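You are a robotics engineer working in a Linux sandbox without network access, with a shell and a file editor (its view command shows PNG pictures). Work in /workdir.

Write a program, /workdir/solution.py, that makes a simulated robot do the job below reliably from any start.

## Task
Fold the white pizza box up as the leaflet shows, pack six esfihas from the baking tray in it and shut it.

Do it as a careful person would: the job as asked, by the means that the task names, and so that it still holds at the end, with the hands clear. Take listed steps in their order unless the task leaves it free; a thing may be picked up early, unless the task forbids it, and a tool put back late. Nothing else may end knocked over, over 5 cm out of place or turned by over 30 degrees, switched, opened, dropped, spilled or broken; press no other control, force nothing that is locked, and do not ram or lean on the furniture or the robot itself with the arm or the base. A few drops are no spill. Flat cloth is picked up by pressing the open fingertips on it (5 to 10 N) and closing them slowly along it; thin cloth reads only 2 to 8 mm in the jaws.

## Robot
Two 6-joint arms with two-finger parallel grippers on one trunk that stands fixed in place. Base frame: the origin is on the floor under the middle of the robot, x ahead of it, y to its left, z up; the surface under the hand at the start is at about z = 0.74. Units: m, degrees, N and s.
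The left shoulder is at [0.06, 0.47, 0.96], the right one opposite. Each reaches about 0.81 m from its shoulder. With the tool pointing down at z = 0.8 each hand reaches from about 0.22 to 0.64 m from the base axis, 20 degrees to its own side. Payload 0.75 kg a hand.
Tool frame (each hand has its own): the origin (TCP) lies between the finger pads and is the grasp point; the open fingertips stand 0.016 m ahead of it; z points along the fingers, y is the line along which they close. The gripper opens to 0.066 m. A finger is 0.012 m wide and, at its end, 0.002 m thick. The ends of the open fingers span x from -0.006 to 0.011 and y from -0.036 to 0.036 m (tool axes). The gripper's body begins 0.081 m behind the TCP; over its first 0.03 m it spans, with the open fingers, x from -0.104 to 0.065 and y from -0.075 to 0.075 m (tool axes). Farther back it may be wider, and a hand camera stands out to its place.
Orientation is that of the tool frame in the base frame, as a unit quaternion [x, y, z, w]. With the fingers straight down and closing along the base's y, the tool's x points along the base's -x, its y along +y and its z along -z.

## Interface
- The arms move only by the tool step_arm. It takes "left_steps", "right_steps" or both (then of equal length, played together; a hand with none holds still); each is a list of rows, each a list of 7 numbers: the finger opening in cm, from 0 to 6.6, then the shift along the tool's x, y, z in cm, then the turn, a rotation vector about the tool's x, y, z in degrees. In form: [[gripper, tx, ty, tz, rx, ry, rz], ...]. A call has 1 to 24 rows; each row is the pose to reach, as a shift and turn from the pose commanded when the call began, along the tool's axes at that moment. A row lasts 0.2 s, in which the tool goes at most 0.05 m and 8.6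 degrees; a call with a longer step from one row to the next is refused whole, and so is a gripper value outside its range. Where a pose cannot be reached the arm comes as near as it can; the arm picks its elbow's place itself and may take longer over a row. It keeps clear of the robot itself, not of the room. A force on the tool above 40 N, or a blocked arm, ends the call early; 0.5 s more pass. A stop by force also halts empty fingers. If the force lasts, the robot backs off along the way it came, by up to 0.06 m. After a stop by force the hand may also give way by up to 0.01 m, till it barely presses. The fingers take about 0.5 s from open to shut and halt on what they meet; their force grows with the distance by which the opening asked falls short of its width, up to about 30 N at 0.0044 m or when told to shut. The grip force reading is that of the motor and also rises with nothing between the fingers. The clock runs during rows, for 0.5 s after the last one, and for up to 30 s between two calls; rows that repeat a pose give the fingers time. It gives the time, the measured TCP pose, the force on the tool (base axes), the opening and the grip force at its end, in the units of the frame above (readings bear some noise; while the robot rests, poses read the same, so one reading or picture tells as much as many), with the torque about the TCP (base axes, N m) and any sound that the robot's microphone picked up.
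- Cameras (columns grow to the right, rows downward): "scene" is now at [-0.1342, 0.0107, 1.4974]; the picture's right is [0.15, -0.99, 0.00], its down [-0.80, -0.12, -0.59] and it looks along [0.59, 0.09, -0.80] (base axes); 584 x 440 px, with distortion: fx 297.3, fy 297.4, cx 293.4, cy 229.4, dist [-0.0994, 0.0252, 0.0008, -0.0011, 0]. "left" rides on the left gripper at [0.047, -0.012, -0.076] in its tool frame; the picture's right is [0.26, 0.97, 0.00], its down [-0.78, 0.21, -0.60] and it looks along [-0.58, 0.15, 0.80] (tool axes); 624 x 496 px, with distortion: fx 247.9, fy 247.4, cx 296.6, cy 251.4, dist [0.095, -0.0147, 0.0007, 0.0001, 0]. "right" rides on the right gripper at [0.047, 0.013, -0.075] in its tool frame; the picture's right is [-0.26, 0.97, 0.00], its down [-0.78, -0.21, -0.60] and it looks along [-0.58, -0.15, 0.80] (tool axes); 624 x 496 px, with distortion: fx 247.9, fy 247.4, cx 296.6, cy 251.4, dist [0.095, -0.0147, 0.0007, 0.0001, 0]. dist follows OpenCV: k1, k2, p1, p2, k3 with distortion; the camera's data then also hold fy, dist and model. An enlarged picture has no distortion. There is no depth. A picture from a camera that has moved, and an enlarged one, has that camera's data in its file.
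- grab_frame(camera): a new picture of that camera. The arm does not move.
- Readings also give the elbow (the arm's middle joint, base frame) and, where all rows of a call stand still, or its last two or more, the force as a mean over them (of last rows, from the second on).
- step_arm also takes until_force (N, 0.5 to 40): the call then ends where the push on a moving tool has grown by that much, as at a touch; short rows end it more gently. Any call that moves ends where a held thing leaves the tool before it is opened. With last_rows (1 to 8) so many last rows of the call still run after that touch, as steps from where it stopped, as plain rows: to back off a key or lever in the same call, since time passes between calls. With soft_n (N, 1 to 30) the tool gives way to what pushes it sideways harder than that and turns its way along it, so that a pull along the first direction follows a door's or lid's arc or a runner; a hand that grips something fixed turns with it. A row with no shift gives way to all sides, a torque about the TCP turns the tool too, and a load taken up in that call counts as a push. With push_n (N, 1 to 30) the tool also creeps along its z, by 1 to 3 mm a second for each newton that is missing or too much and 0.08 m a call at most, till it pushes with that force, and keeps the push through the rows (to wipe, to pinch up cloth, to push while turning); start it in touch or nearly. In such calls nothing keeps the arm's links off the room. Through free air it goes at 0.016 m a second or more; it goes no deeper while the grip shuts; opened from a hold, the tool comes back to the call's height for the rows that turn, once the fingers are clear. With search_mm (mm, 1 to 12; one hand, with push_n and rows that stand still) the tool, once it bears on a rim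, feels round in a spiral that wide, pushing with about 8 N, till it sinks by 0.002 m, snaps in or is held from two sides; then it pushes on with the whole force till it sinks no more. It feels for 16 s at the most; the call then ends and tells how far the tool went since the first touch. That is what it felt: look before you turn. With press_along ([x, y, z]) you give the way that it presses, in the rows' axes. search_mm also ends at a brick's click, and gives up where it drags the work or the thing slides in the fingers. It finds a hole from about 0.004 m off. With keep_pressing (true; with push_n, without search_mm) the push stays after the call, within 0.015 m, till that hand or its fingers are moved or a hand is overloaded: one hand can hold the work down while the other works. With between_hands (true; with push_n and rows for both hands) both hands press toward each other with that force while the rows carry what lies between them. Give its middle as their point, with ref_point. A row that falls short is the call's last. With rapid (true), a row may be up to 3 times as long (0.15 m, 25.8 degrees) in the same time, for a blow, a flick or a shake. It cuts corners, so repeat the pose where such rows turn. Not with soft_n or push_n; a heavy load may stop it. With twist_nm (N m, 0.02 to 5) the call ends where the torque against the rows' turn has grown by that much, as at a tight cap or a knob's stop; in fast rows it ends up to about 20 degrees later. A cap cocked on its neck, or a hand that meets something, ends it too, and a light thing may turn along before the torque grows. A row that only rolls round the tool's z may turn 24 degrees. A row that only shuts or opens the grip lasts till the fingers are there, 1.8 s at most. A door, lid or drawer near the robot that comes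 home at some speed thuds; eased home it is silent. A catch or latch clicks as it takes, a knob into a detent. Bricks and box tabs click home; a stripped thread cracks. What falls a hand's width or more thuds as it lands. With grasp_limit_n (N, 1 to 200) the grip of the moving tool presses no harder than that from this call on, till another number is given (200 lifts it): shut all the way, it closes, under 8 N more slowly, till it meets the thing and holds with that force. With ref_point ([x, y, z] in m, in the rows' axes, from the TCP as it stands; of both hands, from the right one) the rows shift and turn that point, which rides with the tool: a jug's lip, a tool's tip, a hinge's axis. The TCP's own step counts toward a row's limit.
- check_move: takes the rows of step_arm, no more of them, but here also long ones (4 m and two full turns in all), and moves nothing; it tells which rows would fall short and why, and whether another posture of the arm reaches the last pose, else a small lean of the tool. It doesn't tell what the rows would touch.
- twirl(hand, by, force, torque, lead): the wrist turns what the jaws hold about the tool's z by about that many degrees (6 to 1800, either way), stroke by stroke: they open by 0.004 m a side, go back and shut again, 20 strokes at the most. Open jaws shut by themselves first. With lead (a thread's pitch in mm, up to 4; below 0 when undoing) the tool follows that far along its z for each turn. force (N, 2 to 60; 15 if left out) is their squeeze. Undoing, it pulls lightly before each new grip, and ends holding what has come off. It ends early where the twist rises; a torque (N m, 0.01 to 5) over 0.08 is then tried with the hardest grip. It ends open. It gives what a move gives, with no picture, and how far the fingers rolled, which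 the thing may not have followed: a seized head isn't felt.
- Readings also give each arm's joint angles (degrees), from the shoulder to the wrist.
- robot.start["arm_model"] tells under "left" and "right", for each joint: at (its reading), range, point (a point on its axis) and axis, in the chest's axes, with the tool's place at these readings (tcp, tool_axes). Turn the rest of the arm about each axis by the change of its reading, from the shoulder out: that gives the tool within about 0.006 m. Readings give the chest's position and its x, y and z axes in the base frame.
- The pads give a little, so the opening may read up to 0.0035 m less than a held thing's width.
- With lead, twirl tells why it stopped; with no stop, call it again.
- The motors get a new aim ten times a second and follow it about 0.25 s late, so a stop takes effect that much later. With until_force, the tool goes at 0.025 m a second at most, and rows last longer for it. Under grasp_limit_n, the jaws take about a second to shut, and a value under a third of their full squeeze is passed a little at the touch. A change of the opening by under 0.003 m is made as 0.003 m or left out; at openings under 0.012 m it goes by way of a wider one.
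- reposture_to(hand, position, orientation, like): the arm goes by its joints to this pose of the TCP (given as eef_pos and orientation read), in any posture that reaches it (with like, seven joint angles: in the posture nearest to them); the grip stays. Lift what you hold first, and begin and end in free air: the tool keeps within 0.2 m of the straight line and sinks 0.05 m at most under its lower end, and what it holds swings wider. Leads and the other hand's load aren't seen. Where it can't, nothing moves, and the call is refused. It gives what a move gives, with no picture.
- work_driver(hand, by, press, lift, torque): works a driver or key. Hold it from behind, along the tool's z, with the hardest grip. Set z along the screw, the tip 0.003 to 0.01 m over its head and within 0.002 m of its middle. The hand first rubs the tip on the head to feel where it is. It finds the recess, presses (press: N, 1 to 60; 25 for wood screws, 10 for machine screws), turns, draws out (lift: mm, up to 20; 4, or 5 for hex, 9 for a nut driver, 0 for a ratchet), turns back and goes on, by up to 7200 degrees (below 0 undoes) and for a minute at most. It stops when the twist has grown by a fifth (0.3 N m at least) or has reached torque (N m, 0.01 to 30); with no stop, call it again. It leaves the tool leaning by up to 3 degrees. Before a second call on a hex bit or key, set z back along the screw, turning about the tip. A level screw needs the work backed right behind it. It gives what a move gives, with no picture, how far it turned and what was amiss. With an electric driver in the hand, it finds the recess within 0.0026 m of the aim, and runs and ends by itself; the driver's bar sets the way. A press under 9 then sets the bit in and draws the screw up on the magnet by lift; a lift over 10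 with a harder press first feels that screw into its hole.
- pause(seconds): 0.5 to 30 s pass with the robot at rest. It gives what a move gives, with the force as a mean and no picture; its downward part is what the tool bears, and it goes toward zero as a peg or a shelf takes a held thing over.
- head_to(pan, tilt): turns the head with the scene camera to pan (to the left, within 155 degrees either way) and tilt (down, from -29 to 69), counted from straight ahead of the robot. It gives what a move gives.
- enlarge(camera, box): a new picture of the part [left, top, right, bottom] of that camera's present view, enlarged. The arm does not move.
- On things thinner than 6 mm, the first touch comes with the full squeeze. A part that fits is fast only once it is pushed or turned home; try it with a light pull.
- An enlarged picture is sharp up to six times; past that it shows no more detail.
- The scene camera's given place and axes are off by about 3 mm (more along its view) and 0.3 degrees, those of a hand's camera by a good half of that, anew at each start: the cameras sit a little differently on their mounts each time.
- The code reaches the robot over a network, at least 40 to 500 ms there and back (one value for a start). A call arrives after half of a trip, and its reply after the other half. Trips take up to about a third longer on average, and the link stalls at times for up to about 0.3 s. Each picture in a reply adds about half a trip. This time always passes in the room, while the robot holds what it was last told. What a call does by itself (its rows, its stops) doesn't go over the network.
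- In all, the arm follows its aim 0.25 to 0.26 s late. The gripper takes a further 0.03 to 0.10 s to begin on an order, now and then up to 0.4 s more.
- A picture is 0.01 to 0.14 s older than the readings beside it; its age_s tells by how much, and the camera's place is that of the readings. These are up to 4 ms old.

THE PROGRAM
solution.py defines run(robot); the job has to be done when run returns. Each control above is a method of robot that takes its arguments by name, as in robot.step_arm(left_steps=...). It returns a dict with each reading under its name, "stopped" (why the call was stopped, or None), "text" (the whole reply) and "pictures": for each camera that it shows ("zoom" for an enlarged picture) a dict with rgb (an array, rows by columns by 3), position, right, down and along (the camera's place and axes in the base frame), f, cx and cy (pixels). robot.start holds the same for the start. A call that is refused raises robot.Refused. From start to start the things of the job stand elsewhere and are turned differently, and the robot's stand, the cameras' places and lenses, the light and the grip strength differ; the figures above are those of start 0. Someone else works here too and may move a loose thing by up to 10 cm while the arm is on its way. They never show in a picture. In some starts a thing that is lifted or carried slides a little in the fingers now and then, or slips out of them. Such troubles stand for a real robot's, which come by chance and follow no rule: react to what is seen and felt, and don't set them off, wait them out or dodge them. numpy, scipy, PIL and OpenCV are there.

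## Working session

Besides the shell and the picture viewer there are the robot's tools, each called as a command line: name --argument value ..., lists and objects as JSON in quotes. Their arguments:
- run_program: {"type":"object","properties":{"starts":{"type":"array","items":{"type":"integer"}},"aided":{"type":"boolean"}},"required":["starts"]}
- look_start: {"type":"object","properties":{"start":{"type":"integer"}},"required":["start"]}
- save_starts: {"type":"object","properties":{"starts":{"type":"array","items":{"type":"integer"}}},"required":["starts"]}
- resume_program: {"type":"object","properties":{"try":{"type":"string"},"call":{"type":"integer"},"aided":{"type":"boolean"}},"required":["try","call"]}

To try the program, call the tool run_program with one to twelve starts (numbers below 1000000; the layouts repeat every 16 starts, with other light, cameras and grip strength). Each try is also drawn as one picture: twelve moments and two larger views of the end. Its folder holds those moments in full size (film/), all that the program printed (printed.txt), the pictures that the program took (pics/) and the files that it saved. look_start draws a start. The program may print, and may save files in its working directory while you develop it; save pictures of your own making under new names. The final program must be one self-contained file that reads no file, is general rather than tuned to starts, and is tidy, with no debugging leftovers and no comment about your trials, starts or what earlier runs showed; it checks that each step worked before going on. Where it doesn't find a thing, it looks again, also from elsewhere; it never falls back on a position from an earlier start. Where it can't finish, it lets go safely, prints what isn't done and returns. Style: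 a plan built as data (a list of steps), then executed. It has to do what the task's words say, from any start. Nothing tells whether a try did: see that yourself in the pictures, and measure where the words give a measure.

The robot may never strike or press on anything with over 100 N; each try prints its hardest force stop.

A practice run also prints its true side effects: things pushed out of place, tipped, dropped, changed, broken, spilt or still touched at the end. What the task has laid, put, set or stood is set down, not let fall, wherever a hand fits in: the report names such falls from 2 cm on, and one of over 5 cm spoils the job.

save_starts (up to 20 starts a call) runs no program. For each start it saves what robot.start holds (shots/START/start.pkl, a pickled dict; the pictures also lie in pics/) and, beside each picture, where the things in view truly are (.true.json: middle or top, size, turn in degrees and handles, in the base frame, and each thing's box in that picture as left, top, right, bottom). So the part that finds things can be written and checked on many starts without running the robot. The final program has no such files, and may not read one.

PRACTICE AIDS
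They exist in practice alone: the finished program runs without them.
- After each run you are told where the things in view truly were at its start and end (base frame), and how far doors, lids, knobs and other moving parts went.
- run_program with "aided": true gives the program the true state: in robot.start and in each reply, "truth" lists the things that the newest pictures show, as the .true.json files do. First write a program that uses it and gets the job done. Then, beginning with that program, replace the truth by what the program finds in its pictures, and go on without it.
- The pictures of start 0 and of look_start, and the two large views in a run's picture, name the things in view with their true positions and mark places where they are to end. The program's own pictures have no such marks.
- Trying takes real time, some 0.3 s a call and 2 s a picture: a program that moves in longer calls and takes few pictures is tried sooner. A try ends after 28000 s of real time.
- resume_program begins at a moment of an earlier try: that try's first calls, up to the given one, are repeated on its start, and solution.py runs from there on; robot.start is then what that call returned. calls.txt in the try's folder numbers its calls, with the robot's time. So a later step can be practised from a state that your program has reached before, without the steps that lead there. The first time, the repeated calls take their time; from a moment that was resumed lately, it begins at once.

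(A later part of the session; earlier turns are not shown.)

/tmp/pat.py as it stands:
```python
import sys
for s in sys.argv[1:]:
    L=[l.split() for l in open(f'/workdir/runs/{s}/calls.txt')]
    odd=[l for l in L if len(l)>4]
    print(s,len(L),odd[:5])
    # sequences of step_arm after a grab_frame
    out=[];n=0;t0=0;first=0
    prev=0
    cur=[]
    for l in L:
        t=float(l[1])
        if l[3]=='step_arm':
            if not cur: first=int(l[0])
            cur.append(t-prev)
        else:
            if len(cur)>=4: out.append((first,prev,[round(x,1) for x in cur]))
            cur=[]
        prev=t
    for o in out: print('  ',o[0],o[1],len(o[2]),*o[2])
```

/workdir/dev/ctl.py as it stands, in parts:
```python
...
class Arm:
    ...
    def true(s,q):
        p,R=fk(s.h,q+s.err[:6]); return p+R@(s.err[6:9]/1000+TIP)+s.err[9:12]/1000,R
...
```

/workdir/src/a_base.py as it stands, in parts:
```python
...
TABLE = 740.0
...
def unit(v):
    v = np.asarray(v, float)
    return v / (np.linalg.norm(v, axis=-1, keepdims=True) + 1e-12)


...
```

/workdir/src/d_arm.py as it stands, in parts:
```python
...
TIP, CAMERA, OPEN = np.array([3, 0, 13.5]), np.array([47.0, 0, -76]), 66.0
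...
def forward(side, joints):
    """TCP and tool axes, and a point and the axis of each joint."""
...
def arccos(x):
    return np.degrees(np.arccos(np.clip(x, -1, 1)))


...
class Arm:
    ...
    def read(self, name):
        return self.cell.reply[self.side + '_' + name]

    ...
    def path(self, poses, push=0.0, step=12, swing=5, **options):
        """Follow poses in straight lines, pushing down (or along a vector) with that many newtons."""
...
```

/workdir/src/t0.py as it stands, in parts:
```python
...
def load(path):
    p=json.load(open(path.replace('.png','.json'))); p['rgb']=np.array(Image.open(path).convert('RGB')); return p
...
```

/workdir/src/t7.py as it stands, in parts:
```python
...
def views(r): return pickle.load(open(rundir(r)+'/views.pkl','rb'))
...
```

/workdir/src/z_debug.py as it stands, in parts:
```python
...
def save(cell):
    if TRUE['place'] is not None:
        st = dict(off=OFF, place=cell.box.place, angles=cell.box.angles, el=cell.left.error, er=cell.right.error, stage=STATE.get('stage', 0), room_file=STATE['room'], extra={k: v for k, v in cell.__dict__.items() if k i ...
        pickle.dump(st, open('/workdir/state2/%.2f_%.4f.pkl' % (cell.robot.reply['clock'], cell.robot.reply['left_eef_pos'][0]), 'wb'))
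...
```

```bash
cd /workdir; for r in 108_start1 109_start1 115_start1 116_start13 116_start14 116_start5; do echo "=== $r"; grep -n -B7 -A4 "slipped" runs/$r/log.txt | cut -c1-210 | head -40; done
```

```text
=== 108_start1
9-   10 touch r @ -1 -96 59 e 0 -0 1 F 1 1 2 g 0.0 25N  box 341 223 -10  
10-   11 touch r @ -2 -95 45 e -1 -1 -1 F -3 -6 5 g 0.0 25N  box 341 221 -10  
11-   12 bear r @ -3 -95 45 e 0 -1 0 F 1 4 8 g 0.0 25N  box 341 220 -10  
12-   13 guide_flap l @ 1 291 142 e 2 263 59 F 5 3 -3 g 49.8 0N l=7 box 340 218 -10 1 
13-   14 guide_flap l @ 0 84 116 e 1 56 34 F 1 2 4 g 50.0 0N l=20 bw=91 box 340 218 -10  
14-   15 guide_flap l @ 7 132 82 e -2 1 -1 F -4 1 1 g 50.0 0N l=12 bw=75 fbe=89 box 310 118 -11  
15-   16 guide_flap r @ 1 -3 14 e -10 -15 -30 F -5 -11 2 g 0.0 25N ns=89 box 310 118 -11  
16:again: the right hand has slipped off the wall top
17-   17 shut_lid l @ 10 159 94 e 1 1 0 F 0 -1 -4 g 50.0 0N bw=67 box 310 118 -11  
18-   18 shut_lid r @ -0 -16 27 e -1 0 0 F 5 11 -5 g 0.0 25N  box 310 118 -11  
19-   19 shut_lid r @ 2 -119 52 e 1 1 0 F 4 8 -4 g 0.0 25N l=11 bw=65 box 307 112 -10  
20-   20 shut_lid l @ 15 250 268 e -1 0 -101 F 0 1 -4 g 50.0 0N  box 307 112 -10  
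=== 109_start1
14-   15 settle r @ -5 -101 57 e 0 -0 -1 F -4 -9 2 g 0.0 24N  box 344 230 -9  
15-   16 touch r @ -7 -100 48 e -2 1 2 F -4 -5 5 g 0.0 25N  box 344 230 -9  
16-   17 bear r @ -11 -101 47 e -4 -1 -1 F 2 1 10 g 0.0 25N  box 344 230 -9  
17-   18 guide_flap l @ 4 286 142 e 7 264 59 F 5 4 -4 g 50.0 0N l=7 ns=90 box 344 229 -9 2 
18-   19 guide_flap l @ 2 196 116 e -1 54 34 F -0 1 3 g 50.0 0N l=10 box 316 113 -11 7 
19-   20 guide_flap l @ 2 201 83 e 0 1 1 F 1 3 3 g 50.0 0N f=82 l=12 nbe=85 bw=44 fbe=87 box 313 54 -9  
20-   21 guide_flap r @ -16 66 16 e -9 -15 -30 F -5 -12 2 g 0.0 25N  box 313 52 -9  
21:again: the right hand has slipped off the wall top
22-   22 shut_lid l @ 4 230 93 e 1 1 -0 F 1 -0 -5 g 50.0 0N f=58 l=7 bw=37 box 313 52 -9 4 
23-   23 shut_lid r @ -16 53 28 e -0 1 -0 F 6 11 -5 g 0.0 25N  box 313 52 -9 4 
24-   24 shut_lid r @ -20 -57 53 e -0 1 -1 F 4 7 -4 g 0.0 25N  box 313 52 -9 5 
25-   25 shut_lid l @ 26 316 267 e -1 0 -101 F 1 0 -4 g 50.0 0N nbe=82 bw=12 fbe=85 box 307 50 -6  
=== 115_start1
14-   15 settle r @ -1 -105 58 e 0 0 0 F 3 8 -4 g 0.0 26N  box 343 235 -10  
15-   16 touch r @ -1 -107 48 e 1 0 2 F -5 -10 7 g 0.0 26N  box 343 237 -10  
16-   17 bear r @ -1 -112 43 e 0 -5 -5 F -0 1 7 g 0.0 26N  box 343 237 -10  
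17-   18 guide_flap l @ 0 279 142 e 1 263 59 F 6 4 -4 g 50.0 0N l=8 box 343 237 -10  
18-   19 guide_flap l @ -1 74 117 e 1 54 35 F 2 0 5 g 50.0 0N l=27 bw=91 box 343 233 -10  
19-   20 guide_flap l @ -2 23 82 e -1 1 -0 F -0 2 3 g 50.0 0N l=68 box 342 231 -10  
20-   21 guide_flap r @ -8 -120 13 e -8 -15 -29 F -5 -11 2 g 0.0 26N  box 342 231 -10  
21:again: the right hand has slipped off the wall top
22-   22 shut_lid l @ -1 32 98 e 0 0 0 F -0 -0 -4 g 50.0 0N l=59 bw=88 box 342 231 -10  
23-   23 shut_lid r @ -9 -134 25 e -1 -0 0 F 5 11 -5 g 0.0 26N  box 342 231 -10  
24-   24 shut_lid r @ -8 -243 50 e 1 1 0 F 3 7 -3 g 0.0 25N nbe=89 fbe=89 box 342 231 -10  
25-   25 shut_lid l @ 1 163 120 e 0 -0 1 F -4 -2 1 g 50.0 0N l=34 bw=46 box 342 231 -10  
=== 116_start13
648-   999 settle r @ 0 -99 59 e -2 1 1 F 5 5 -6 g 0.0 24N  box 357 83 -15  
649-   1000 touch r @ 4 -97 50 e 2 2 4 F -2 -2 6 g 0.0 24N  box 357 83 -15  
650-   1001 bear r @ 5 -96 48 e -0 -2 -2 F 3 2 6 g 0.0 23N  box 356 80 -16  
651-   1002 guide_flap l @ -5 271 162 e -5 245 80 F 8 1 -3 g 50.0 0N l=9 box 356 80 -16  
652-   1003 guide_flap l @ 0 91 93 e 0 63 11 F 3 1 3 g 50.0 0N bw=91 l=23 fbe=90 box 356 79 -16  
653-   1004 guide_flap l @ 3 73 86 e 4 8 4 F -6 12 8 g 50.4 1N l=42 box 348 43 -15  
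654-   1005 guide_flap r @ -10 -65 32 e -6 -11 -14 F -8 -16 7 g 0.0 24N l=34 box 352 39 -14  
655:again: the right hand has slipped off the wall top
656-   1006 shut_lid l @ 2 86 97 e 2 5 -1 F 7 -3 -4 g 50.0 0N bw=89 l=28 box 346 36 -14  
657-   1007 shut_lid r @ -6 -78 39 e 1 -1 0 F 3 8 -5 g 0.0 24N  box 346 36 -14  
658-   1008 shut_lid r @ -7 -172 63 e 2 -0 0 F 4 5 -3 g 0.0 24N bw=81 box 342 22 -14  
659-   1009 shut_lid l @ 4 228 119 e 1 1 -0 F -6 2 1 g 50.0 0N f=77 l=16 box 342 22 -14  
=== 116_start14
733-   1163 settle r @ -7 -98 59 e 0 1 1 F -5 -8 4 g 0.0 25N  box 372 211 -19  
734-   1164 settle r @ -8 -98 58 e 0 1 -0 F 2 -0 2 g 0.0 25N  box 372 211 -19  
735-   1165 touch r @ -8 -96 53 e -0 3 7 F -4 -6 8 g 0.0 25N  box 372 211 -19  
736-   1166 bear r @ -7 -97 53 e 1 -1 0 F 2 2 9 g 0.0 25N  box 372 211 -19  
737-   1167 guide_flap l @ -8 127 78 e -1 13 -5 F 6 -0 -3 g 50.1 0N bw=26 l=87 box 342 126 -19  
738-   1168 guide_flap l @ 1 125 82 e -0 2 0 F 7 0 -3 g 50.1 0N  box 335 119 -17  
739-   1169 guide_flap r @ -3 -13 22 e -2 -16 -30 F -6 -12 3 g 0.0 25N  box 335 119 -17  
740:again: the right hand has slipped off the wall top
741-   1170 shut_lid l @ 1 133 98 e -1 -0 0 F -1 0 -6 g 50.1 0N bw=22 l=83 box 335 119 -17  
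742-   1171 shut_lid r @ -5 -26 34 e -1 1 -0 F 5 11 -3 g 0.0 25N  box 335 119 -17  
743-   1172 shut_lid r @ -9 -132 58 e 0 1 -1 F 3 7 -3 g 0.0 25N l=81 box 332 116 -16  
744-   1173 shut_lid l @ 13 269 119 e -1 1 1 F -6 -2 1 g 50.1 0N  box 332 116 -16  
=== 116_start5
818-   1250 hold_front r @ 2 -111 35 e 1 -2 0 F -4 -6 3 g 0.0 26N  box 385 92 -17  
819-   1251 hold_front r @ 3 -117 59 e 1 0 1 F -0 -0 -5 g 0.0 26N  box 385 92 -17  
820-   1252 touch r @ 2 -98 58 e 1 1 0 F -3 -6 3 g 0.0 25N  box 385 92 -17  
821-   1253 settle r @ 1 -98 58 e -0 1 -0 F 3 6 -6 g 0.0 26N  box 385 92 -17  
822-   1254 settle r @ 1 -100 58 e -0 -1 0 F 3 6 -4 g 0.0 26N  box 385 92 -17  
823-   1255 touch r @ -1 -101 51 e -0 1 5 F -6 -6 10 g 0.0 26N  box 386 94 -16  
824-   1256 bear r @ -3 -107 46 e -2 -6 -5 F 2 -1 6 g 0.0 26N  box 386 94 -16  
825:again: the right hand has slipped off the wall top
826-   1257 fingers r @ 1 -111 45 e 0 -1 -1 F -1 -0 1 g 13.0 0N  box 385 97 -17  
827-   1258 let_go r @ -9 -142 87 e -1 -1 0 F 3 5 -5 g 13.0 0N  box 385 97 -17  
828-   1259 fingers r @ -9 -143 87 e -1 -2 -0 F 2 4 -3 g 65.5 0N  box 385 97 -17  
829-   1260 swing_to r @ -6 -142 343 e 2 0 -3 F 4 3 -1 g 65.5 0N bw=49 box 385 97 -17  
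--
963-   1435 hold_front r @ 1 -110 34 e -0 -1 -1 F -3 -9 3 g 0.0 26N  box 409 167 -24  
964-   1436 hold_front r @ 1 -112 61 e 0 3 3 F 2 6 -4 g 0.0 26N  box 409 167 -24  
965-   1437 touch r @ -1 -98 59 e -3 -0 1 F -5 -6 2 g 0.0 27N  box 409 167 -24  
966-   1438 settle r @ -0 -98 58 e -1 1 -0 F -4 -8 3 g 0.0 26N  box 409 167 -24  
967-   1439 settle r @ 1 -98 57 e -0 0 -1 F 4 8 -5 g 0.0 26N  box 409 167 -24  
968-   1440 touch r @ -0 -100 52 e -0 1 6 F -6 -9 10 g 0.0 26N fw=91 box 411 169 -24  
969-   1441 bear r @ -1 -106 48 e -0 -6 -5 F 1 0 8 g 0.0 25N  box 411 169 -24  
970:again: the right hand has slipped off the wall top
971-   1442 fingers r @ 4 -108 47 e 1 -1 -1 F 0 -1 -1 g 13.0 0N fw=89 box 410 171 -25  
972-   1443 let_go r @ -0 -141 88 e -0 -1 -0 F 5 7 -4 g 13.0 0N bw=50 box 410 171 -25  
973-   1444 fingers r @ -0 -141 88 e -0 -2 -0 F 5 7 -4 g 65.8 0N  box 410 171 -25  
974-   1447 fingers l @ 5 177 155 e -0 -0 -0 F -4 -1 0 g 66.0 0N  box 410 171 -25  
```

```bash
cd /workdir; python /tmp/pat.py 127_start97 | tail -22 | cut -c1-160; tail -75 runs/127_start97/calls.txt | tr '\n' ';' | cut -c1-1500; ls runs/127_start97/film; python - <<'E'
import json,glob
f=sorted(glob.glob('/workdir/shots/1/*.true.json')+glob.glob('/workdir/shots/1/pics/*.true.json'))
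print(f)
d=json.load(open([x for x in f if 'scene' in x][0]))
for t in (d if isinstance(d,list) else d.get('things',d)): print({k:v for k,v in t.items() if k not in('box',)} if 'pizza' not in t['name'] else t['name'])
E
```

```text
   615 1096.8 9 2.4 1.7 1.1 3.4 3.3 1.2 2.0 1.2 1.1
   633 1133.9 7 2.3 1.7 1.0 4.2 1.9 1.7 1.1
   647 1160.2 9 2.4 2.1 2.3 3.1 2.6 1.7 1.9 1.5 1.2
   665 1198.6 7 2.3 1.7 1.0 2.7 2.0 1.2 1.2
   679 1230.8 14 2.6 1.1 1.6 1.1 1.7 1.5 1.6 1.5 2.5 1.6 1.3 3.8 2.2 1.3
   702 1266.8 7 2.4 1.7 1.0 2.7 2.0 1.3 1.1
   716 1290.4 9 2.4 2.1 1.3 3.2 2.6 1.1 2.0 1.3 1.2
   734 1334.7 16 2.4 1.2 0.9 0.9 1.6 1.2 1.6 1.5 1.6 1.5 1.9 1.5 1.4 3.2 2.1 1.3
   759 1370.0 7 2.4 1.6 1.0 2.8 2.0 1.3 1.2
   773 1397.4 12 2.4 1.0 1.0 1.0 2.1 2.2 2.8 2.2 1.6 2.0 1.3 1.3
   794 1435.6 7 2.4 1.6 1.0 4.2 2.0 1.3 1.2
   946 1736.5 9 1.4 0.9 1.0 0.9 1.6 1.8 1.1 2.0 5.4
   957 1751.0 9 2.0 0.9 1.0 1.5 1.8 2.3 2.2 1.1 1.1
   978 1780.2 9 1.3 1.0 0.9 1.7 1.8 1.1 2.0 5.6 1.1
   989 1792.9 8 2.0 0.9 1.6 1.8 1.1 2.2 1.3 1.1
   1009 1823.1 9 1.5 1.0 1.1 1.6 1.8 1.2 2.5 5.6 1.0
   1020 1838.2 10 1.8 1.0 0.9 1.0 1.5 1.8 2.0 2.2 1.1 1.2
   1042 1869.3 10 1.3 0.9 1.1 0.9 1.7 1.7 1.2 2.1 5.7 1.8
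   1054 1883.4 10 1.5 1.0 1.0 1.0 1.5 1.8 1.1 2.2 1.2 1.2
   1076 1914.6 9 1.5 0.9 1.0 0.9 1.6 1.8 1.1 2.2 5.4
   1087 1927.9 9 1.9 1.0 0.9 1.6 1.8 0.9 2.2 1.2 1.2
   1124 1985.4 14 1.5 1.0 0.9 1.0 1.5 2.0 1.1 2.2 6.0 1.6 1.1 2.1 1.3 1.0
1151 2005.8 s enlarge;1152 2008.2 s reposture_to;1153 2009.4 s head_to;1154 2009.7 s grab_frame;1155 2010.1 s enlarge;1156 2010.5 s enlarge;1157 2013.4 s reposture_to;1158 2013.7 s grab_frame;1159 2016.3 s reposture_to;1160 2021.8 s reposture_to;1161 2022.0 s grab_frame;1162 2022.4 s enlarge;1163 2024.8 s reposture_to;1164 2026.1 s head_to;1165 2026.3 s grab_frame;1166 2026.7 s enlarge;1167 2027.1 s enlarge;1168 2030.0 s reposture_to;1169 2030.2 s grab_frame;1170 2032.9 s reposture_to;1171 2038.4 s reposture_to;1172 2038.7 s grab_frame;1173 2039.1 s enlarge;1174 2041.5 s reposture_to;1175 2042.8 s head_to;1176 2043.0 s grab_frame;1177 2043.4 s enlarge;1178 2043.8 s enlarge;1179 2046.7 s reposture_to;1180 2046.9 s grab_frame;1181 2049.6 s reposture_to;1182 2055.1 s reposture_to;1183 2055.4 s grab_frame;1184 2055.8 s enlarge;1185 2058.2 s reposture_to;1186 2059.4 s head_to;1187 2059.7 s grab_frame;1188 2060.0 s enlarge;1189 2060.5 s enlarge;1190 2063.4 s reposture_to;1191 2063.6 s grab_frame;1192 2066.3 s reposture_to;1193 2072.0 s reposture_to;1194 2072.2 s grab_frame;1195 2072.6 s enlarge;1196 2075.0 s reposture_to;1197 2076.3 s head_to;1198 2076.5 s grab_frame;1199 2076.9 s enlarge;1200 2077.3 s enlarge;1201 2080.2 s reposture_to;1202 2080.4 s grab_frame;1203 2083.1 s reposture_to;1204 2088.6 s reposture_to;1205 2088.8 s grab_frame;1206 2089.2 s enlarge;1207 2091.8 s reposture_to;1208 2093.0 s head_to;1209 2093.2 s grab_frame;1210 2093.7 s enlarge;1211 2094.1 s enlarge;1212 
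00_0s.png
01_80s.png
02_178s.png
03_440s.png
04_761s.png
05_1045s.png
06_1431s.png
07_1714s.png
08_1935s.png
09_2026s.png
10_2077s.png
11_2116s.png
['/workdir/shots/1/pics/000_left.true.json', '/workdir/shots/1/pics/000_right.true.json', '/workdir/shots/1/pics/000_scene.true.json']
white pizza box
{'name': 'esfiha', 'centre': [0.427, -0.12, 0.753], 'size': [0.052, 0.051, 0.018], 'yaw': 131.0, 'tilt': 0, 'foot_top_z': [0.744, 0.762]}
white pizza box inside
{'name': 'esfiha', 'centre': [0.467, -0.049, 0.753], 'size': [0.052, 0.051, 0.018], 'yaw': 81.0, 'tilt': 0, 'foot_top_z': [0.744, 0.762]}
{'name': 'esfiha', 'centre': [0.324, 0.031, 0.753], 'size': [0.052, 0.051, 0.018], 'yaw': -119.0, 'tilt': 0, 'foot_top_z': [0.744, 0.762]}
{'name': 'esfiha', 'centre': [0.356, -0.08, 0.753], 'size': [0.052, 0.051, 0.018], 'yaw': 31.0, 'tilt': 0, 'foot_top_z': [0.744, 0.762]}
{'name': 'esfiha', 'centre': [0.284, -0.04, 0.753], 'size': [0.052, 0.051, 0.018], 'yaw': -69.0, 'tilt': 0, 'foot_top_z': [0.744, 0.762]}
{'name': 'esfiha', 'centre': [0.396, -0.009, 0.753], 'size': [0.052, 0.051, 0.018], 'yaw': -19.0, 'tilt': 0, 'foot_top_z': [0.744, 0.762]}
white pizza box right side
white pizza box right front ear
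white pizza box front wall
white pizza box wall top
white pizza box right back ear
{'name': 'leaflet', 'centre': [0.682, 0.249, 0.873], 'size': [0.42, 0.193, 0.265], 'yaw': -84.0, 'tilt': 0, 'foot_top_z': [0.74, 1.005]}
white pizza box inner wall
white pizza box back wall
```

```bash
cd /workdir; python - <<'E'
import glob,os
from PIL import Image
fs=sorted([f for f in glob.glob('/workdir/runs/127_start97/pics/*.png')],key=lambda f:(int(os.path.basename(f).split('_')[0]),f))
fs=[f for f in fs if not os.path.basename(f).startswith('000')]
L=[l.split() for l in open('/workdir/runs/127_start97/calls.txt')]
P=[l for l in L if l[3] in('grab_frame','enlarge')]
print(len(P),len(fs))
idx=[(int(p[0]),os.path.basename(f)) for p,f in zip(P,fs)]
print([x for x in idx if 1095<x[0]<1160])
print([x for x in idx if 795<x[0]<950])
E
```

```text
350 350
[(1097, '1158_left.png'), (1098, '1159_zoom.png'), (1101, '1162_scene.png'), (1102, '1163_zoom.png'), (1103, '1164_zoom.png'), (1107, '1168_right.png'), (1113, '1174_left.png'), (1114, '1175_zoom.png'), (1117, '1178_scene.png'), (1118, '1179_zoom.png'), (1119, '1180_zoom.png'), (1123, '1184_left.png'), (1139, '1200_left.png'), (1140, '1201_zoom.png'), (1143, '1204_scene.png'), (1144, '1205_zoom.png'), (1145, '1206_zoom.png'), (1147, '1208_right.png'), (1150, '1211_left.png'), (1151, '1212_zoom.png'), (1154, '1215_scene.png'), (1155, '1216_zoom.png'), (1156, '1217_zoom.png'), (1158, '1219_right.png')]
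[(802, '863_left.png'), (803, '864_zoom.png'), (806, '867_scene.png'), (807, '868_zoom.png'), (808, '869_zoom.png'), (811, '872_right.png'), (814, '875_right.png'), (816, '877_right.png'), (818, '879_right.png'), (821, '882_right.png'), (824, '885_right.png'), (828, '889_left.png'), (829, '890_zoom.png'), (832, '893_scene.png'), (833, '894_zoom.png'), (834, '895_zoom.png'), (837, '898_right.png'), (840, '901_right.png'), (842, '903_right.png'), (845, '906_right.png'), (847, '908_right.png'), (850, '911_right.png'), (854, '915_left.png'), (855, '916_zoom.png'), (858, '919_scene.png'), (859, '920_zoom.png'), (860, '921_zoom.png'), (863, '924_right.png'), (866, '927_right.png'), (868, '929_right.png'), (870, '931_right.png'), (873, '934_right.png'), (876, '937_right.png'), (880, '941_left.png'), (881, '942_zoom.png'), (884, '945_scene.png'), (885, '946_zoom.png'), (886, '947_zoom.png'), (889, '950_right.png'), (892, '953_right.png'), (894, '955_right.png'), (896, '957_right.png'), (899, '960_right.png'), (902, '963_right.png'), (906, '967_left.png'), (907, '968_zoom.png'), (910, '971_scene.png'), (911, '972_zoom.png'), (912, '973_zoom.png'), (915, '976_right.png'), (918, '979_right.png'), (921, '982_right.png'), (924, '985_right.png'), (928, '989_right.png'), (931, '992_right.png'), (935, '996_left.png'), (936, '997_zoom.png'), (939, '1000_scene.png'), (940, '1001_zoom.png'), (941, '1002_zoom.png'), (945, '1006_left.png')]
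```

```bash
cd /workdir; cat > /tmp/mont.py <<'E'
import sys
from PIL import Image
d=sys.argv[1]; cols=int(sys.argv[2]); fs=sys.argv[3:]
w,h=(624,496) if cols<4 else (468,372)
W=Image.new('RGB',(w*cols,h*((len(fs)+cols-1)//cols)))
for k,f in enumerate(fs):
    im=Image.open(f'{d}/{f}.png'); im.thumbnail((w,h)); W.paste(im,(w*(k%cols),h*(k//cols)))
W.save('/tmp/m.png')
E
python /tmp/mont.py runs/127_start97/pics 3 1179_zoom 1184_left 1205_zoom 1200_left 1206_zoom 1204_scene
```

```text
(no output)
```

View /tmp/m.png

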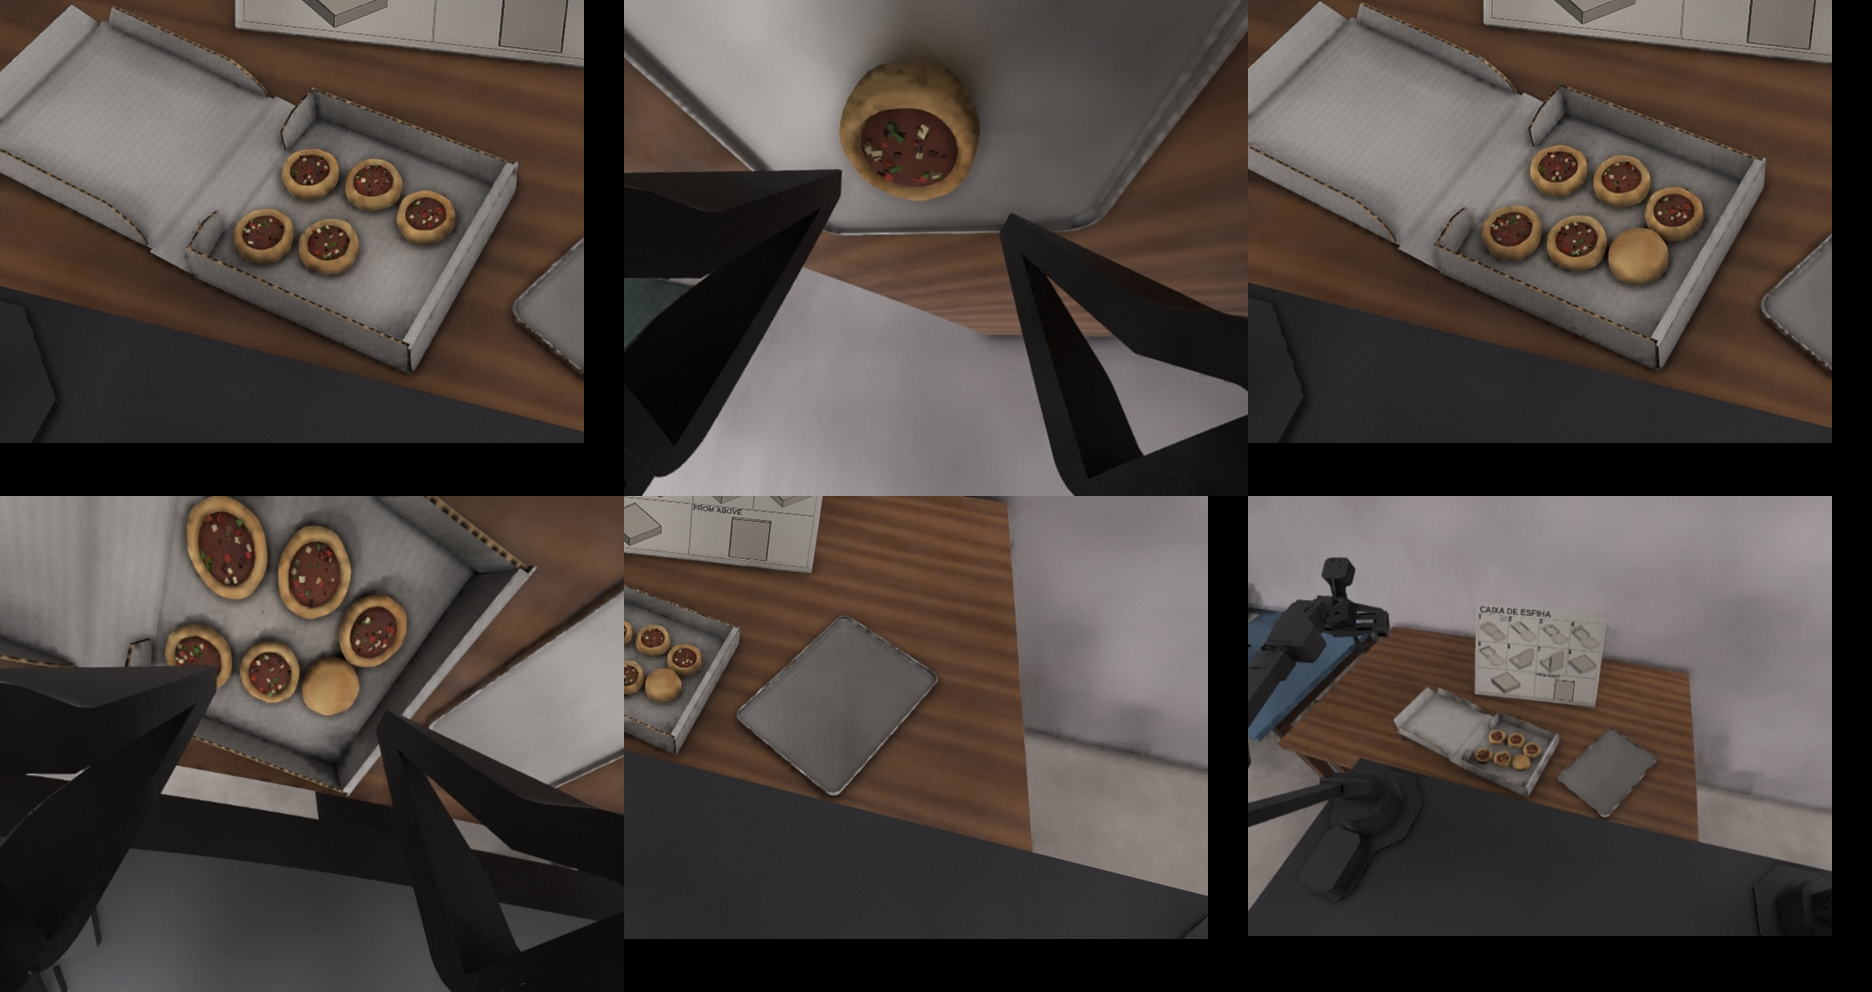

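```bash
cd /workdir; python /tmp/mont.py runs/127_start97/pics 3 1164_zoom 1168_right 1180_zoom 872_right 898_right 924_right; cat runs/127_start97/pics/1184_left.json | head -c 700; echo; cat src/t4.py; cat t4.sh src/t4.sh 2>/dev/null; cat src/mock.py; cat src/cfg.py; cat /tmp/ed.py
```

```text
{"position": [0.3857, -0.0057, 0.8367], "right": [0.6549, 0.7413, -0.1474], "down": [0.4313, -0.2064, 0.8782], "along": [0.6206, -0.6387, -0.4549], "f": 247.9, "cx": 296.6, "cy": 251.4, "fy": 247.4, "dist": [0.095, -0.0147, 0.0007, 0.0001, 0], "model": "radial", "age_s": 0.037}
"""Offline planner test: moves succeed, looks give the nominal outcome."""
exec(open('/workdir/src/t2.py').read())
def trial(n):
    global pick_up,set_down,expect
    r=Robot(n); cell=Cell(r); T=[t for t in truth0(n)['things']]; b=[t for t in T if t['name']=='white pizza box'][0]
    view=View(pickle.load(open('/workdir/over/%d.pkl'%n,'rb')),cell.room); cell.box=Box((b['centre'][0]*1000,b['centre'][1]*1000,b['yaw']))
    es=[e for e in FE(view,(450,-120),330) if abs(cell.box.to_box(e)[:2]).max()>110]; cell.room.survey(view,cell.box,es); cell.left.measured=True; cell.clicks=2
    out=[]; last=[cell.box.place.copy()]
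    def look():
        if abs(cell.box.place-last[0]).max()>1: out.append('->(%.0f,%.0f,%.0f)'%tuple(cell.box.place)); last[0]=cell.box.place.copy()
        cell.box=cell.box.bent(cell.outcomes[0] if cell.outcomes else {}); cell.focus=None; cell.outcomes=[]
    ch=cell.choose
    def choose(o,p):
        c,post=ch(o,p); out.append('%s%+.0f'%(''.join(w[0] for w in getattr(c,'name','SHUT').split()),cell.margins(cell.left,p(c),post,cell.here())[0])); return c,post
    def pu(a,s,t):
        out.append('%s%d'%(a.side[0].upper(),t)); k=[i for i,e in enumerate(es) if np.linalg.norm(e-s)<5]
        a.go(round_esfiha(a,s,t,75,OPEN),CARRYING[a.side]); a.path([round_esfiha(a,s,t,4,50)])
        if k: del es[k[0]]
        else: out[-1]+='*'; cell.packed=[e for e in cell.packed if np.linalg.norm(e-cell.box.to_box(s)[:2])>5]
        return s,6
    def sd(a,p,t,h):
        SD(a,p,t,h)
        if outside_by(cell.box,p)<0: cell.packed.append(cell.box.to_box(p)[:2])
        else: es.append(p); out[-1]+='T'
    def expect(h,o):
        if not h and o not in ('the esfiha is not in the fingers','the esfiha has slipped out'): raise Retry(o)
    pick_up=pu; set_down=sd; cell.outside=es
    cell.look=look; cell.confirm=lambda *a:True; cell.choose=choose; cell.overview=lambda:None; cell.esfihas_outside=lambda:es
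    def measure(arm,count):
        out.append('views %d'%len([c for spot in product((-90, 90), (-120, 120, 320), [0]) for c in arm.viewpoints(cell.box.to_world(spot), 230, (-25, 0, 20, 40))]))
    cell.measure=measure
    Arm.settle=lambda s:0; Arm.view=lambda s:0
    def touch(s,pose,push): s.path([pose]); return 0
    Arm.touch=touch
    if os.environ.get('PACK'): cell.box=cell.box.bent({**LOCKED,'near back ear':85,'far back ear':85,'back wall':10,'near wing':89,'far wing':89,'flap':58})
    for stage in PLAN[6 if os.environ.get('PACK') else 1:]:
        stage=stage._replace(look=lambda c:look())
        if not work(cell,stage): out.append('GIVEUP %s'%stage.title); break
        out.append('|')
    print(n,' '.join(out),r.n); return cell
SD,FE=set_down,find_esfihas
if __name__=='__main__':
    for n in map(int,sys.argv[1:]): trial(n)
cd /workdir/src; a=("$@"); h=$(( (${#a[@]}+1)/2 )); OMP_NUM_THREADS=1 python t4.py "${a[@]:0:h}" > /tmp/o1 2>&1 & OMP_NUM_THREADS=1 python t4.py "${a[@]:h}" > /tmp/o2 2>&1; wait; cat /tmp/o1 /tmp/o2 | uniq -c | sed -E 's/( ->\([^)]*\))\1+/\1*/g' | cut -c5-620
"""Dry run: arms follow exactly; pictures are the start pictures."""
import sys,pickle,numpy as np,os
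from scipy.spatial.transform import Rotation as Rot
G={}; exec(compile(open('/workdir/solution.py').read(),'/workdir/solution.py','exec'),G)
class Robot:
    class Refused(Exception): pass
    def __init__(s,n):
        s.start=pickle.load(open('/workdir/shots/%d/start.pkl'%n,'rb')); s.s=dict(s.start); s.n=0; s.cmd={}; s.q={}; s.pics=0
    def set(s,h,p,R,like,g=None):
        c=[G['inverse'](h,p*1000,R,k) for k in (1,-1)]; q=min(c,key=lambda q:np.abs(q-like).sum()); s.cmd[h]=(p,R); s.q[h]=q
        q=q+G['sag_and_friction'](h,q)[0]; p,R=G['forward'](h,q)[:2]
        s.s=dict(s.s); s.s[h+'_eef_pos']=(p/1000).tolist(); s.s[h+'_orientation']=Rot.from_matrix(R).as_quat().tolist(); s.s[h+'_joint angles']=np.insert(q,2,0).tolist(); s.s['clock']+=1; s.s[h+'_gripper_force']=5
        if g is not None: s.s[h+'_gripper_width']=g
    def reposture_to(s,hand,position,orientation,like): s.n+=1; s.set(hand,np.array(position),Rot.from_quat(orientation).as_matrix(),np.delete(like,2)); return s.s
    def step_arm(s,**k):
        s.n+=1
        for h in('left','right'):
            if h+'_steps' in k:
                rows=np.array(k[h+'_steps']); assert len(rows)<=24; p,R=s.cmd.get(h) or (np.array(s.s[h+'_eef_pos']),Rot.from_quat(s.s[h+'_orientation']).as_matrix()); q=np.delete(s.s[h+'_joint angles'],2); last=np.zeros(7)
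                for r in rows:
                    assert np.linalg.norm(r[1:4]-last[1:4])<5 and np.degrees((Rot.from_rotvec(r[4:],degrees=True).inv()*Rot.from_rotvec(last[4:],degrees=True)).magnitude())<8.6,'long row'
                    last=r
                    s.set(h,p+R@r[1:4]/100,R@Rot.from_rotvec(np.radians(r[4:])).as_matrix(),q,r[0]/100); q=s.q[h]
        return s.s
    def grab_frame(s,camera): s.pics+=1; return s.start
    def pause(s,seconds): return s.s
    def head_to(s,pan,tilt): return s.s
if __name__=='__main__':
    r=Robot(int(sys.argv[1])); os.chdir('/tmp'); G['run'](r); print('calls',r.n)
CFG['cheat']=False
def sub(f,a,b):
    s=open(f).read(); assert s.count(a)==1,(f,a,s.count(a)); open(f,'w').write(s.replace(a,b))
def between(f,a,b,new):
    s=open(f).read(); i=s.index(a); j=s.index(b,i) if b else len(s); open(f,'w').write(s[:i]+new+s[j:])
```

View /tmp/m.png

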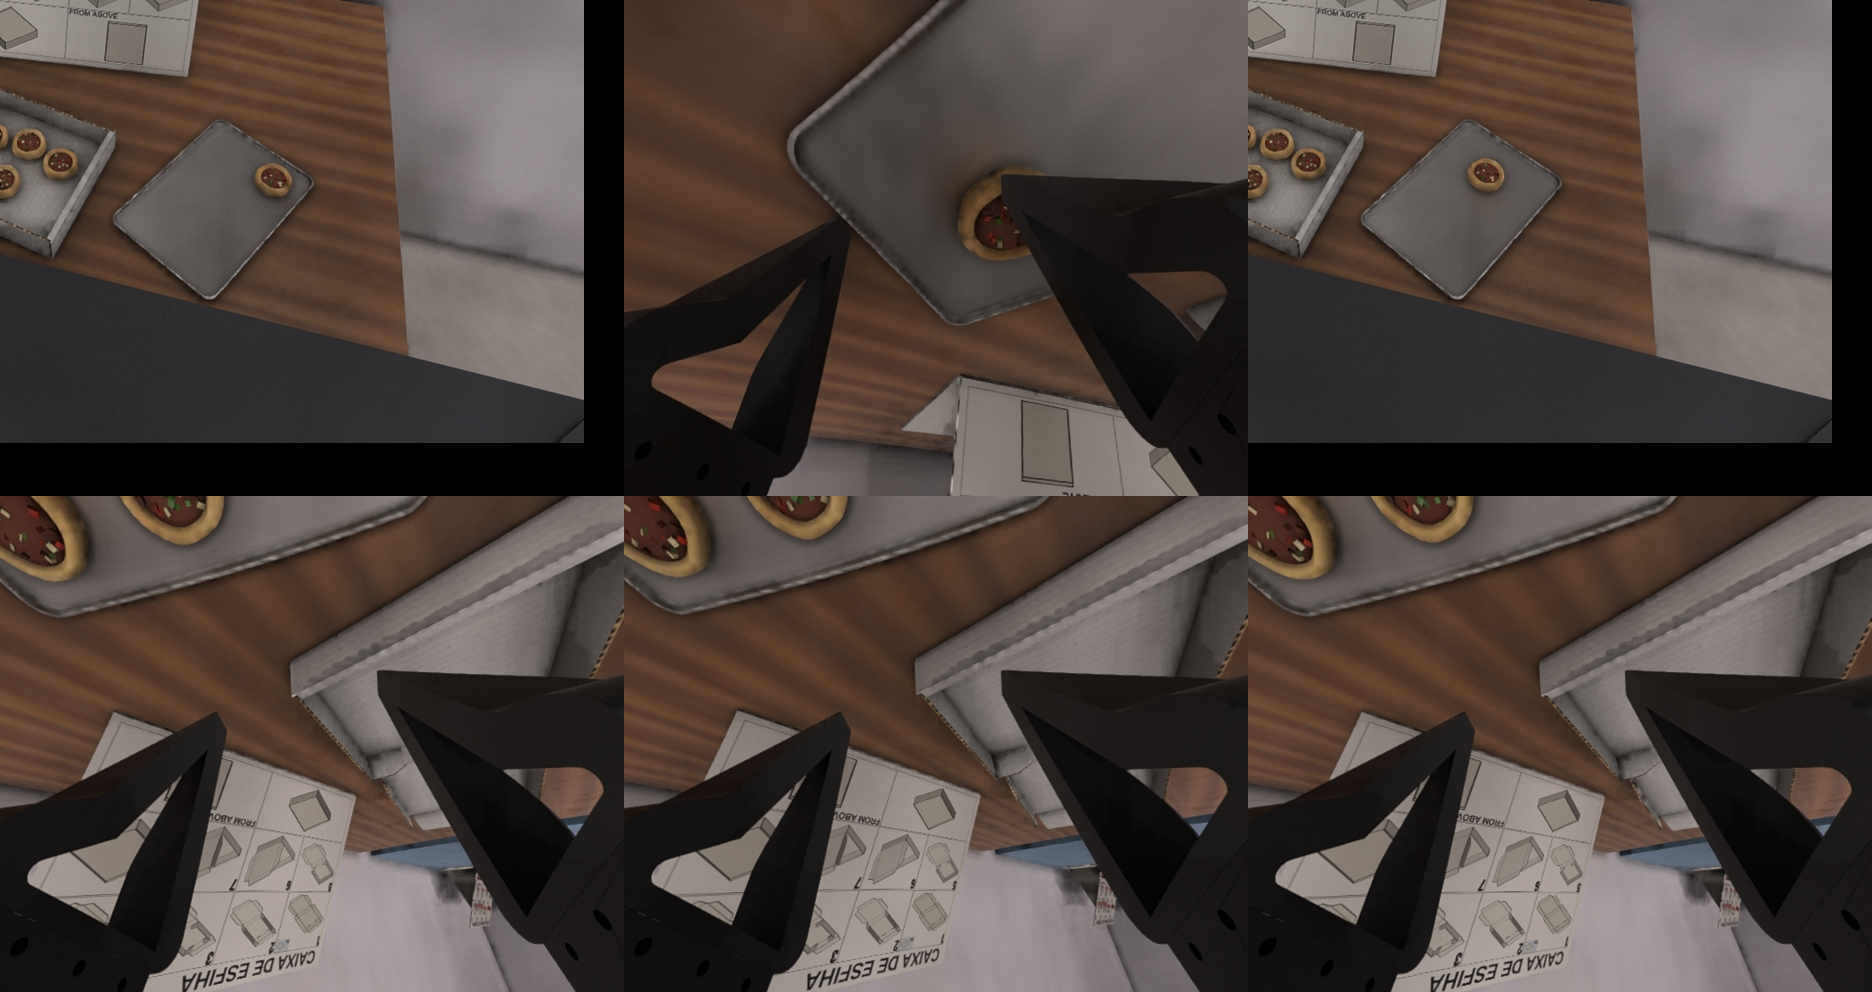

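```bash
cd /workdir; cat src/t2.py; cat > /tmp/h.py <<'E'
exec(open('/workdir/src/t2.py').read())
import glob
for f in sorted(glob.glob('/workdir/runs/123_*/views.pkl')):
    V=pickle.load(open(f,'rb')); out=[]
    for v in V:
        if v['side']=='scene' or not v['true'][3]: continue
        tcp,R=forward(v['side'],v['joints']+v['error'][:6])[:2]; p=tcp+R@TIP+v['error'][6:9]
        e=min(v['true'][3],key=lambda e:np.linalg.norm(e-p))
        if np.linalg.norm(e-p)<25 and e[2]>TABLE+25:
            h=unit(R[:,2]*[1,1,0])
            out.append('%s t%.0f z%.0f c%.0f f%.0f'%(v['side'][0],arccos(-R[2,2]),p[2]-TABLE,e[2]-TABLE,(e-p)@h))
    print(f[14:28],' | '.join(out))
E
python /tmp/h.py
```

```text
exec(open('/workdir/src/t0.py').read())
src=open('/workdir/src/mock.py').read().replace("G={}; exec(compile(open('/workdir/solution.py').read(),'/workdir/solution.py','exec'),G)","G=globals()").split("if __name__")[0]; exec(src)
123_start14/vi l t20 z61 c67 f-5 | l t12 z61 c66 f-6 | l t28 z55 c60 f-9 | r t24 z60 c62 f-6 | l t4 z44 c51 f-3 | r t24 z61 c63 f-7 | r t16 z59 c63 f0
123_start16/vi r t28 z63 c66 f-11 | r t20 z61 c66 f-8 | r t12 z55 c60 f-5 | r t4 z45 c51 f-4 | r t4 z59 c65 f-4 | r t4 z61 c66 f-6
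123_start17/vi l t4 z58 c65 f-5 | l t8 z61 c67 f-4 | l t4 z53 c59 f-5 | l t24 z44 c49 f-10 | l t4 z59 c65 f-5 | l t4 z60 c66 f-1
123_start18/vi r t28 z55 c59 f-9 | l t4 z60 c68 f-3 | r t28 z56 c60 f-6 | l t4 z60 c67 f-2 | r t28 z56 c60 f-10 | r t20 z44 c48 f-7 | r t8 z59 c65 f-3 | r t4 z60 c67 f1
123_start19/vi 
123_start20/vi l t20 z62 c65 f-4 | l t16 z62 c68 f-8 | l t28 z55 c60 f-9 | r t24 z61 c65 f-4 | l t4 z44 c51 f-2 | r t24 z60 c65 f-4 | r t20 z60 c65 f-5
123_start23/vi l t4 z61 c68 f-3 | l t12 z59 c66 f-6 | l t28 z56 c62 f-7 | l t24 z45 c51 f-7 | l t28 z61 c66 f-8 | r t28 z60 c67 f-11
123_start24/vi l t20 z61 c65 f-6 | l t28 z54 c56 f-9 | l t4 z60 c67 f-3 | r t28 z61 c66 f-7 | l t4 z55 c61 f-3 | r t24 z62 c64 f-8 | l t4 z45 c51 f-2 | r t24 z61 c64 f-4 | r t16 z62 c68 f-1
123_start26/vi r t28 z56 c59 f-12 | l t4 z60 c66 f-2 | r t28 z54 c55 f-11 | l t4 z61 c68 f-2 | r t28 z54 c56 f-10 | r t20 z45 c48 f-4 | r t8 z59 c64 f-8 | r t4 z59 c64 f-4
123_start27/vi l t8 z60 c67 f-1 | l t4 z60 c67 f-2 | l t28 z55 c60 f-6 | l t24 z46 c51 f-5 | r t28 z62 c67 f-7 | r t20 z61 c67 f-4
123_start29/vi l t20 z62 c66 f-5 | r t24 z55 c58 f-5 | l t4 z60 c66 f-2 | r t24 z55 c58 f-4 | r t16 z45 c49 f-4 | r t8 z60 c65 f-1 | r t4 z60 c66 f1
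123_start6/vie r t24 z62 c68 f-2 | r t16 z61 c68 f0 | r t8 z53 c62 f2 | r t4 z45 c54 f1 | r t4 z61 c70 f4 | r t4 z60 c69 f6
```

```bash
cd /workdir; python - <<'E'
import glob,os
fs=sorted([f for f in glob.glob('/workdir/runs/127_start97/pics/*.png')],key=lambda f:(int(os.path.basename(f).split('_')[0]),f))
fs=[f for f in fs if not os.path.basename(f).startswith('000')]
L=[l.split() for l in open('/workdir/runs/127_start97/calls.txt')]
P=[l for l in L if l[3] in('grab_frame','enlarge')]
idx=[(int(p[0]),os.path.basename(f)) for p,f in zip(P,fs)]
print([x[1][:-4] for x in idx if 940<x[0]<1100 and 'zoom' not in x[1] and 'scene' not in x[1]])
E
python /tmp/mont.py runs/127_start97/pics 4 872_right 875_right 877_right 879_right 882_right 885_right 950_right 953_right 955_right 957_right 960_right 963_right 976_right 979_right 982_right 985_right 989_right 992_right 1001_zoom
```

```text
['1006_left', '1017_left', '1028_left', '1038_left', '1049_left', '1059_left', '1069_left', '1080_left', '1092_left', '1102_left', '1114_left', '1126_left', '1136_left', '1147_left', '1158_left']
```

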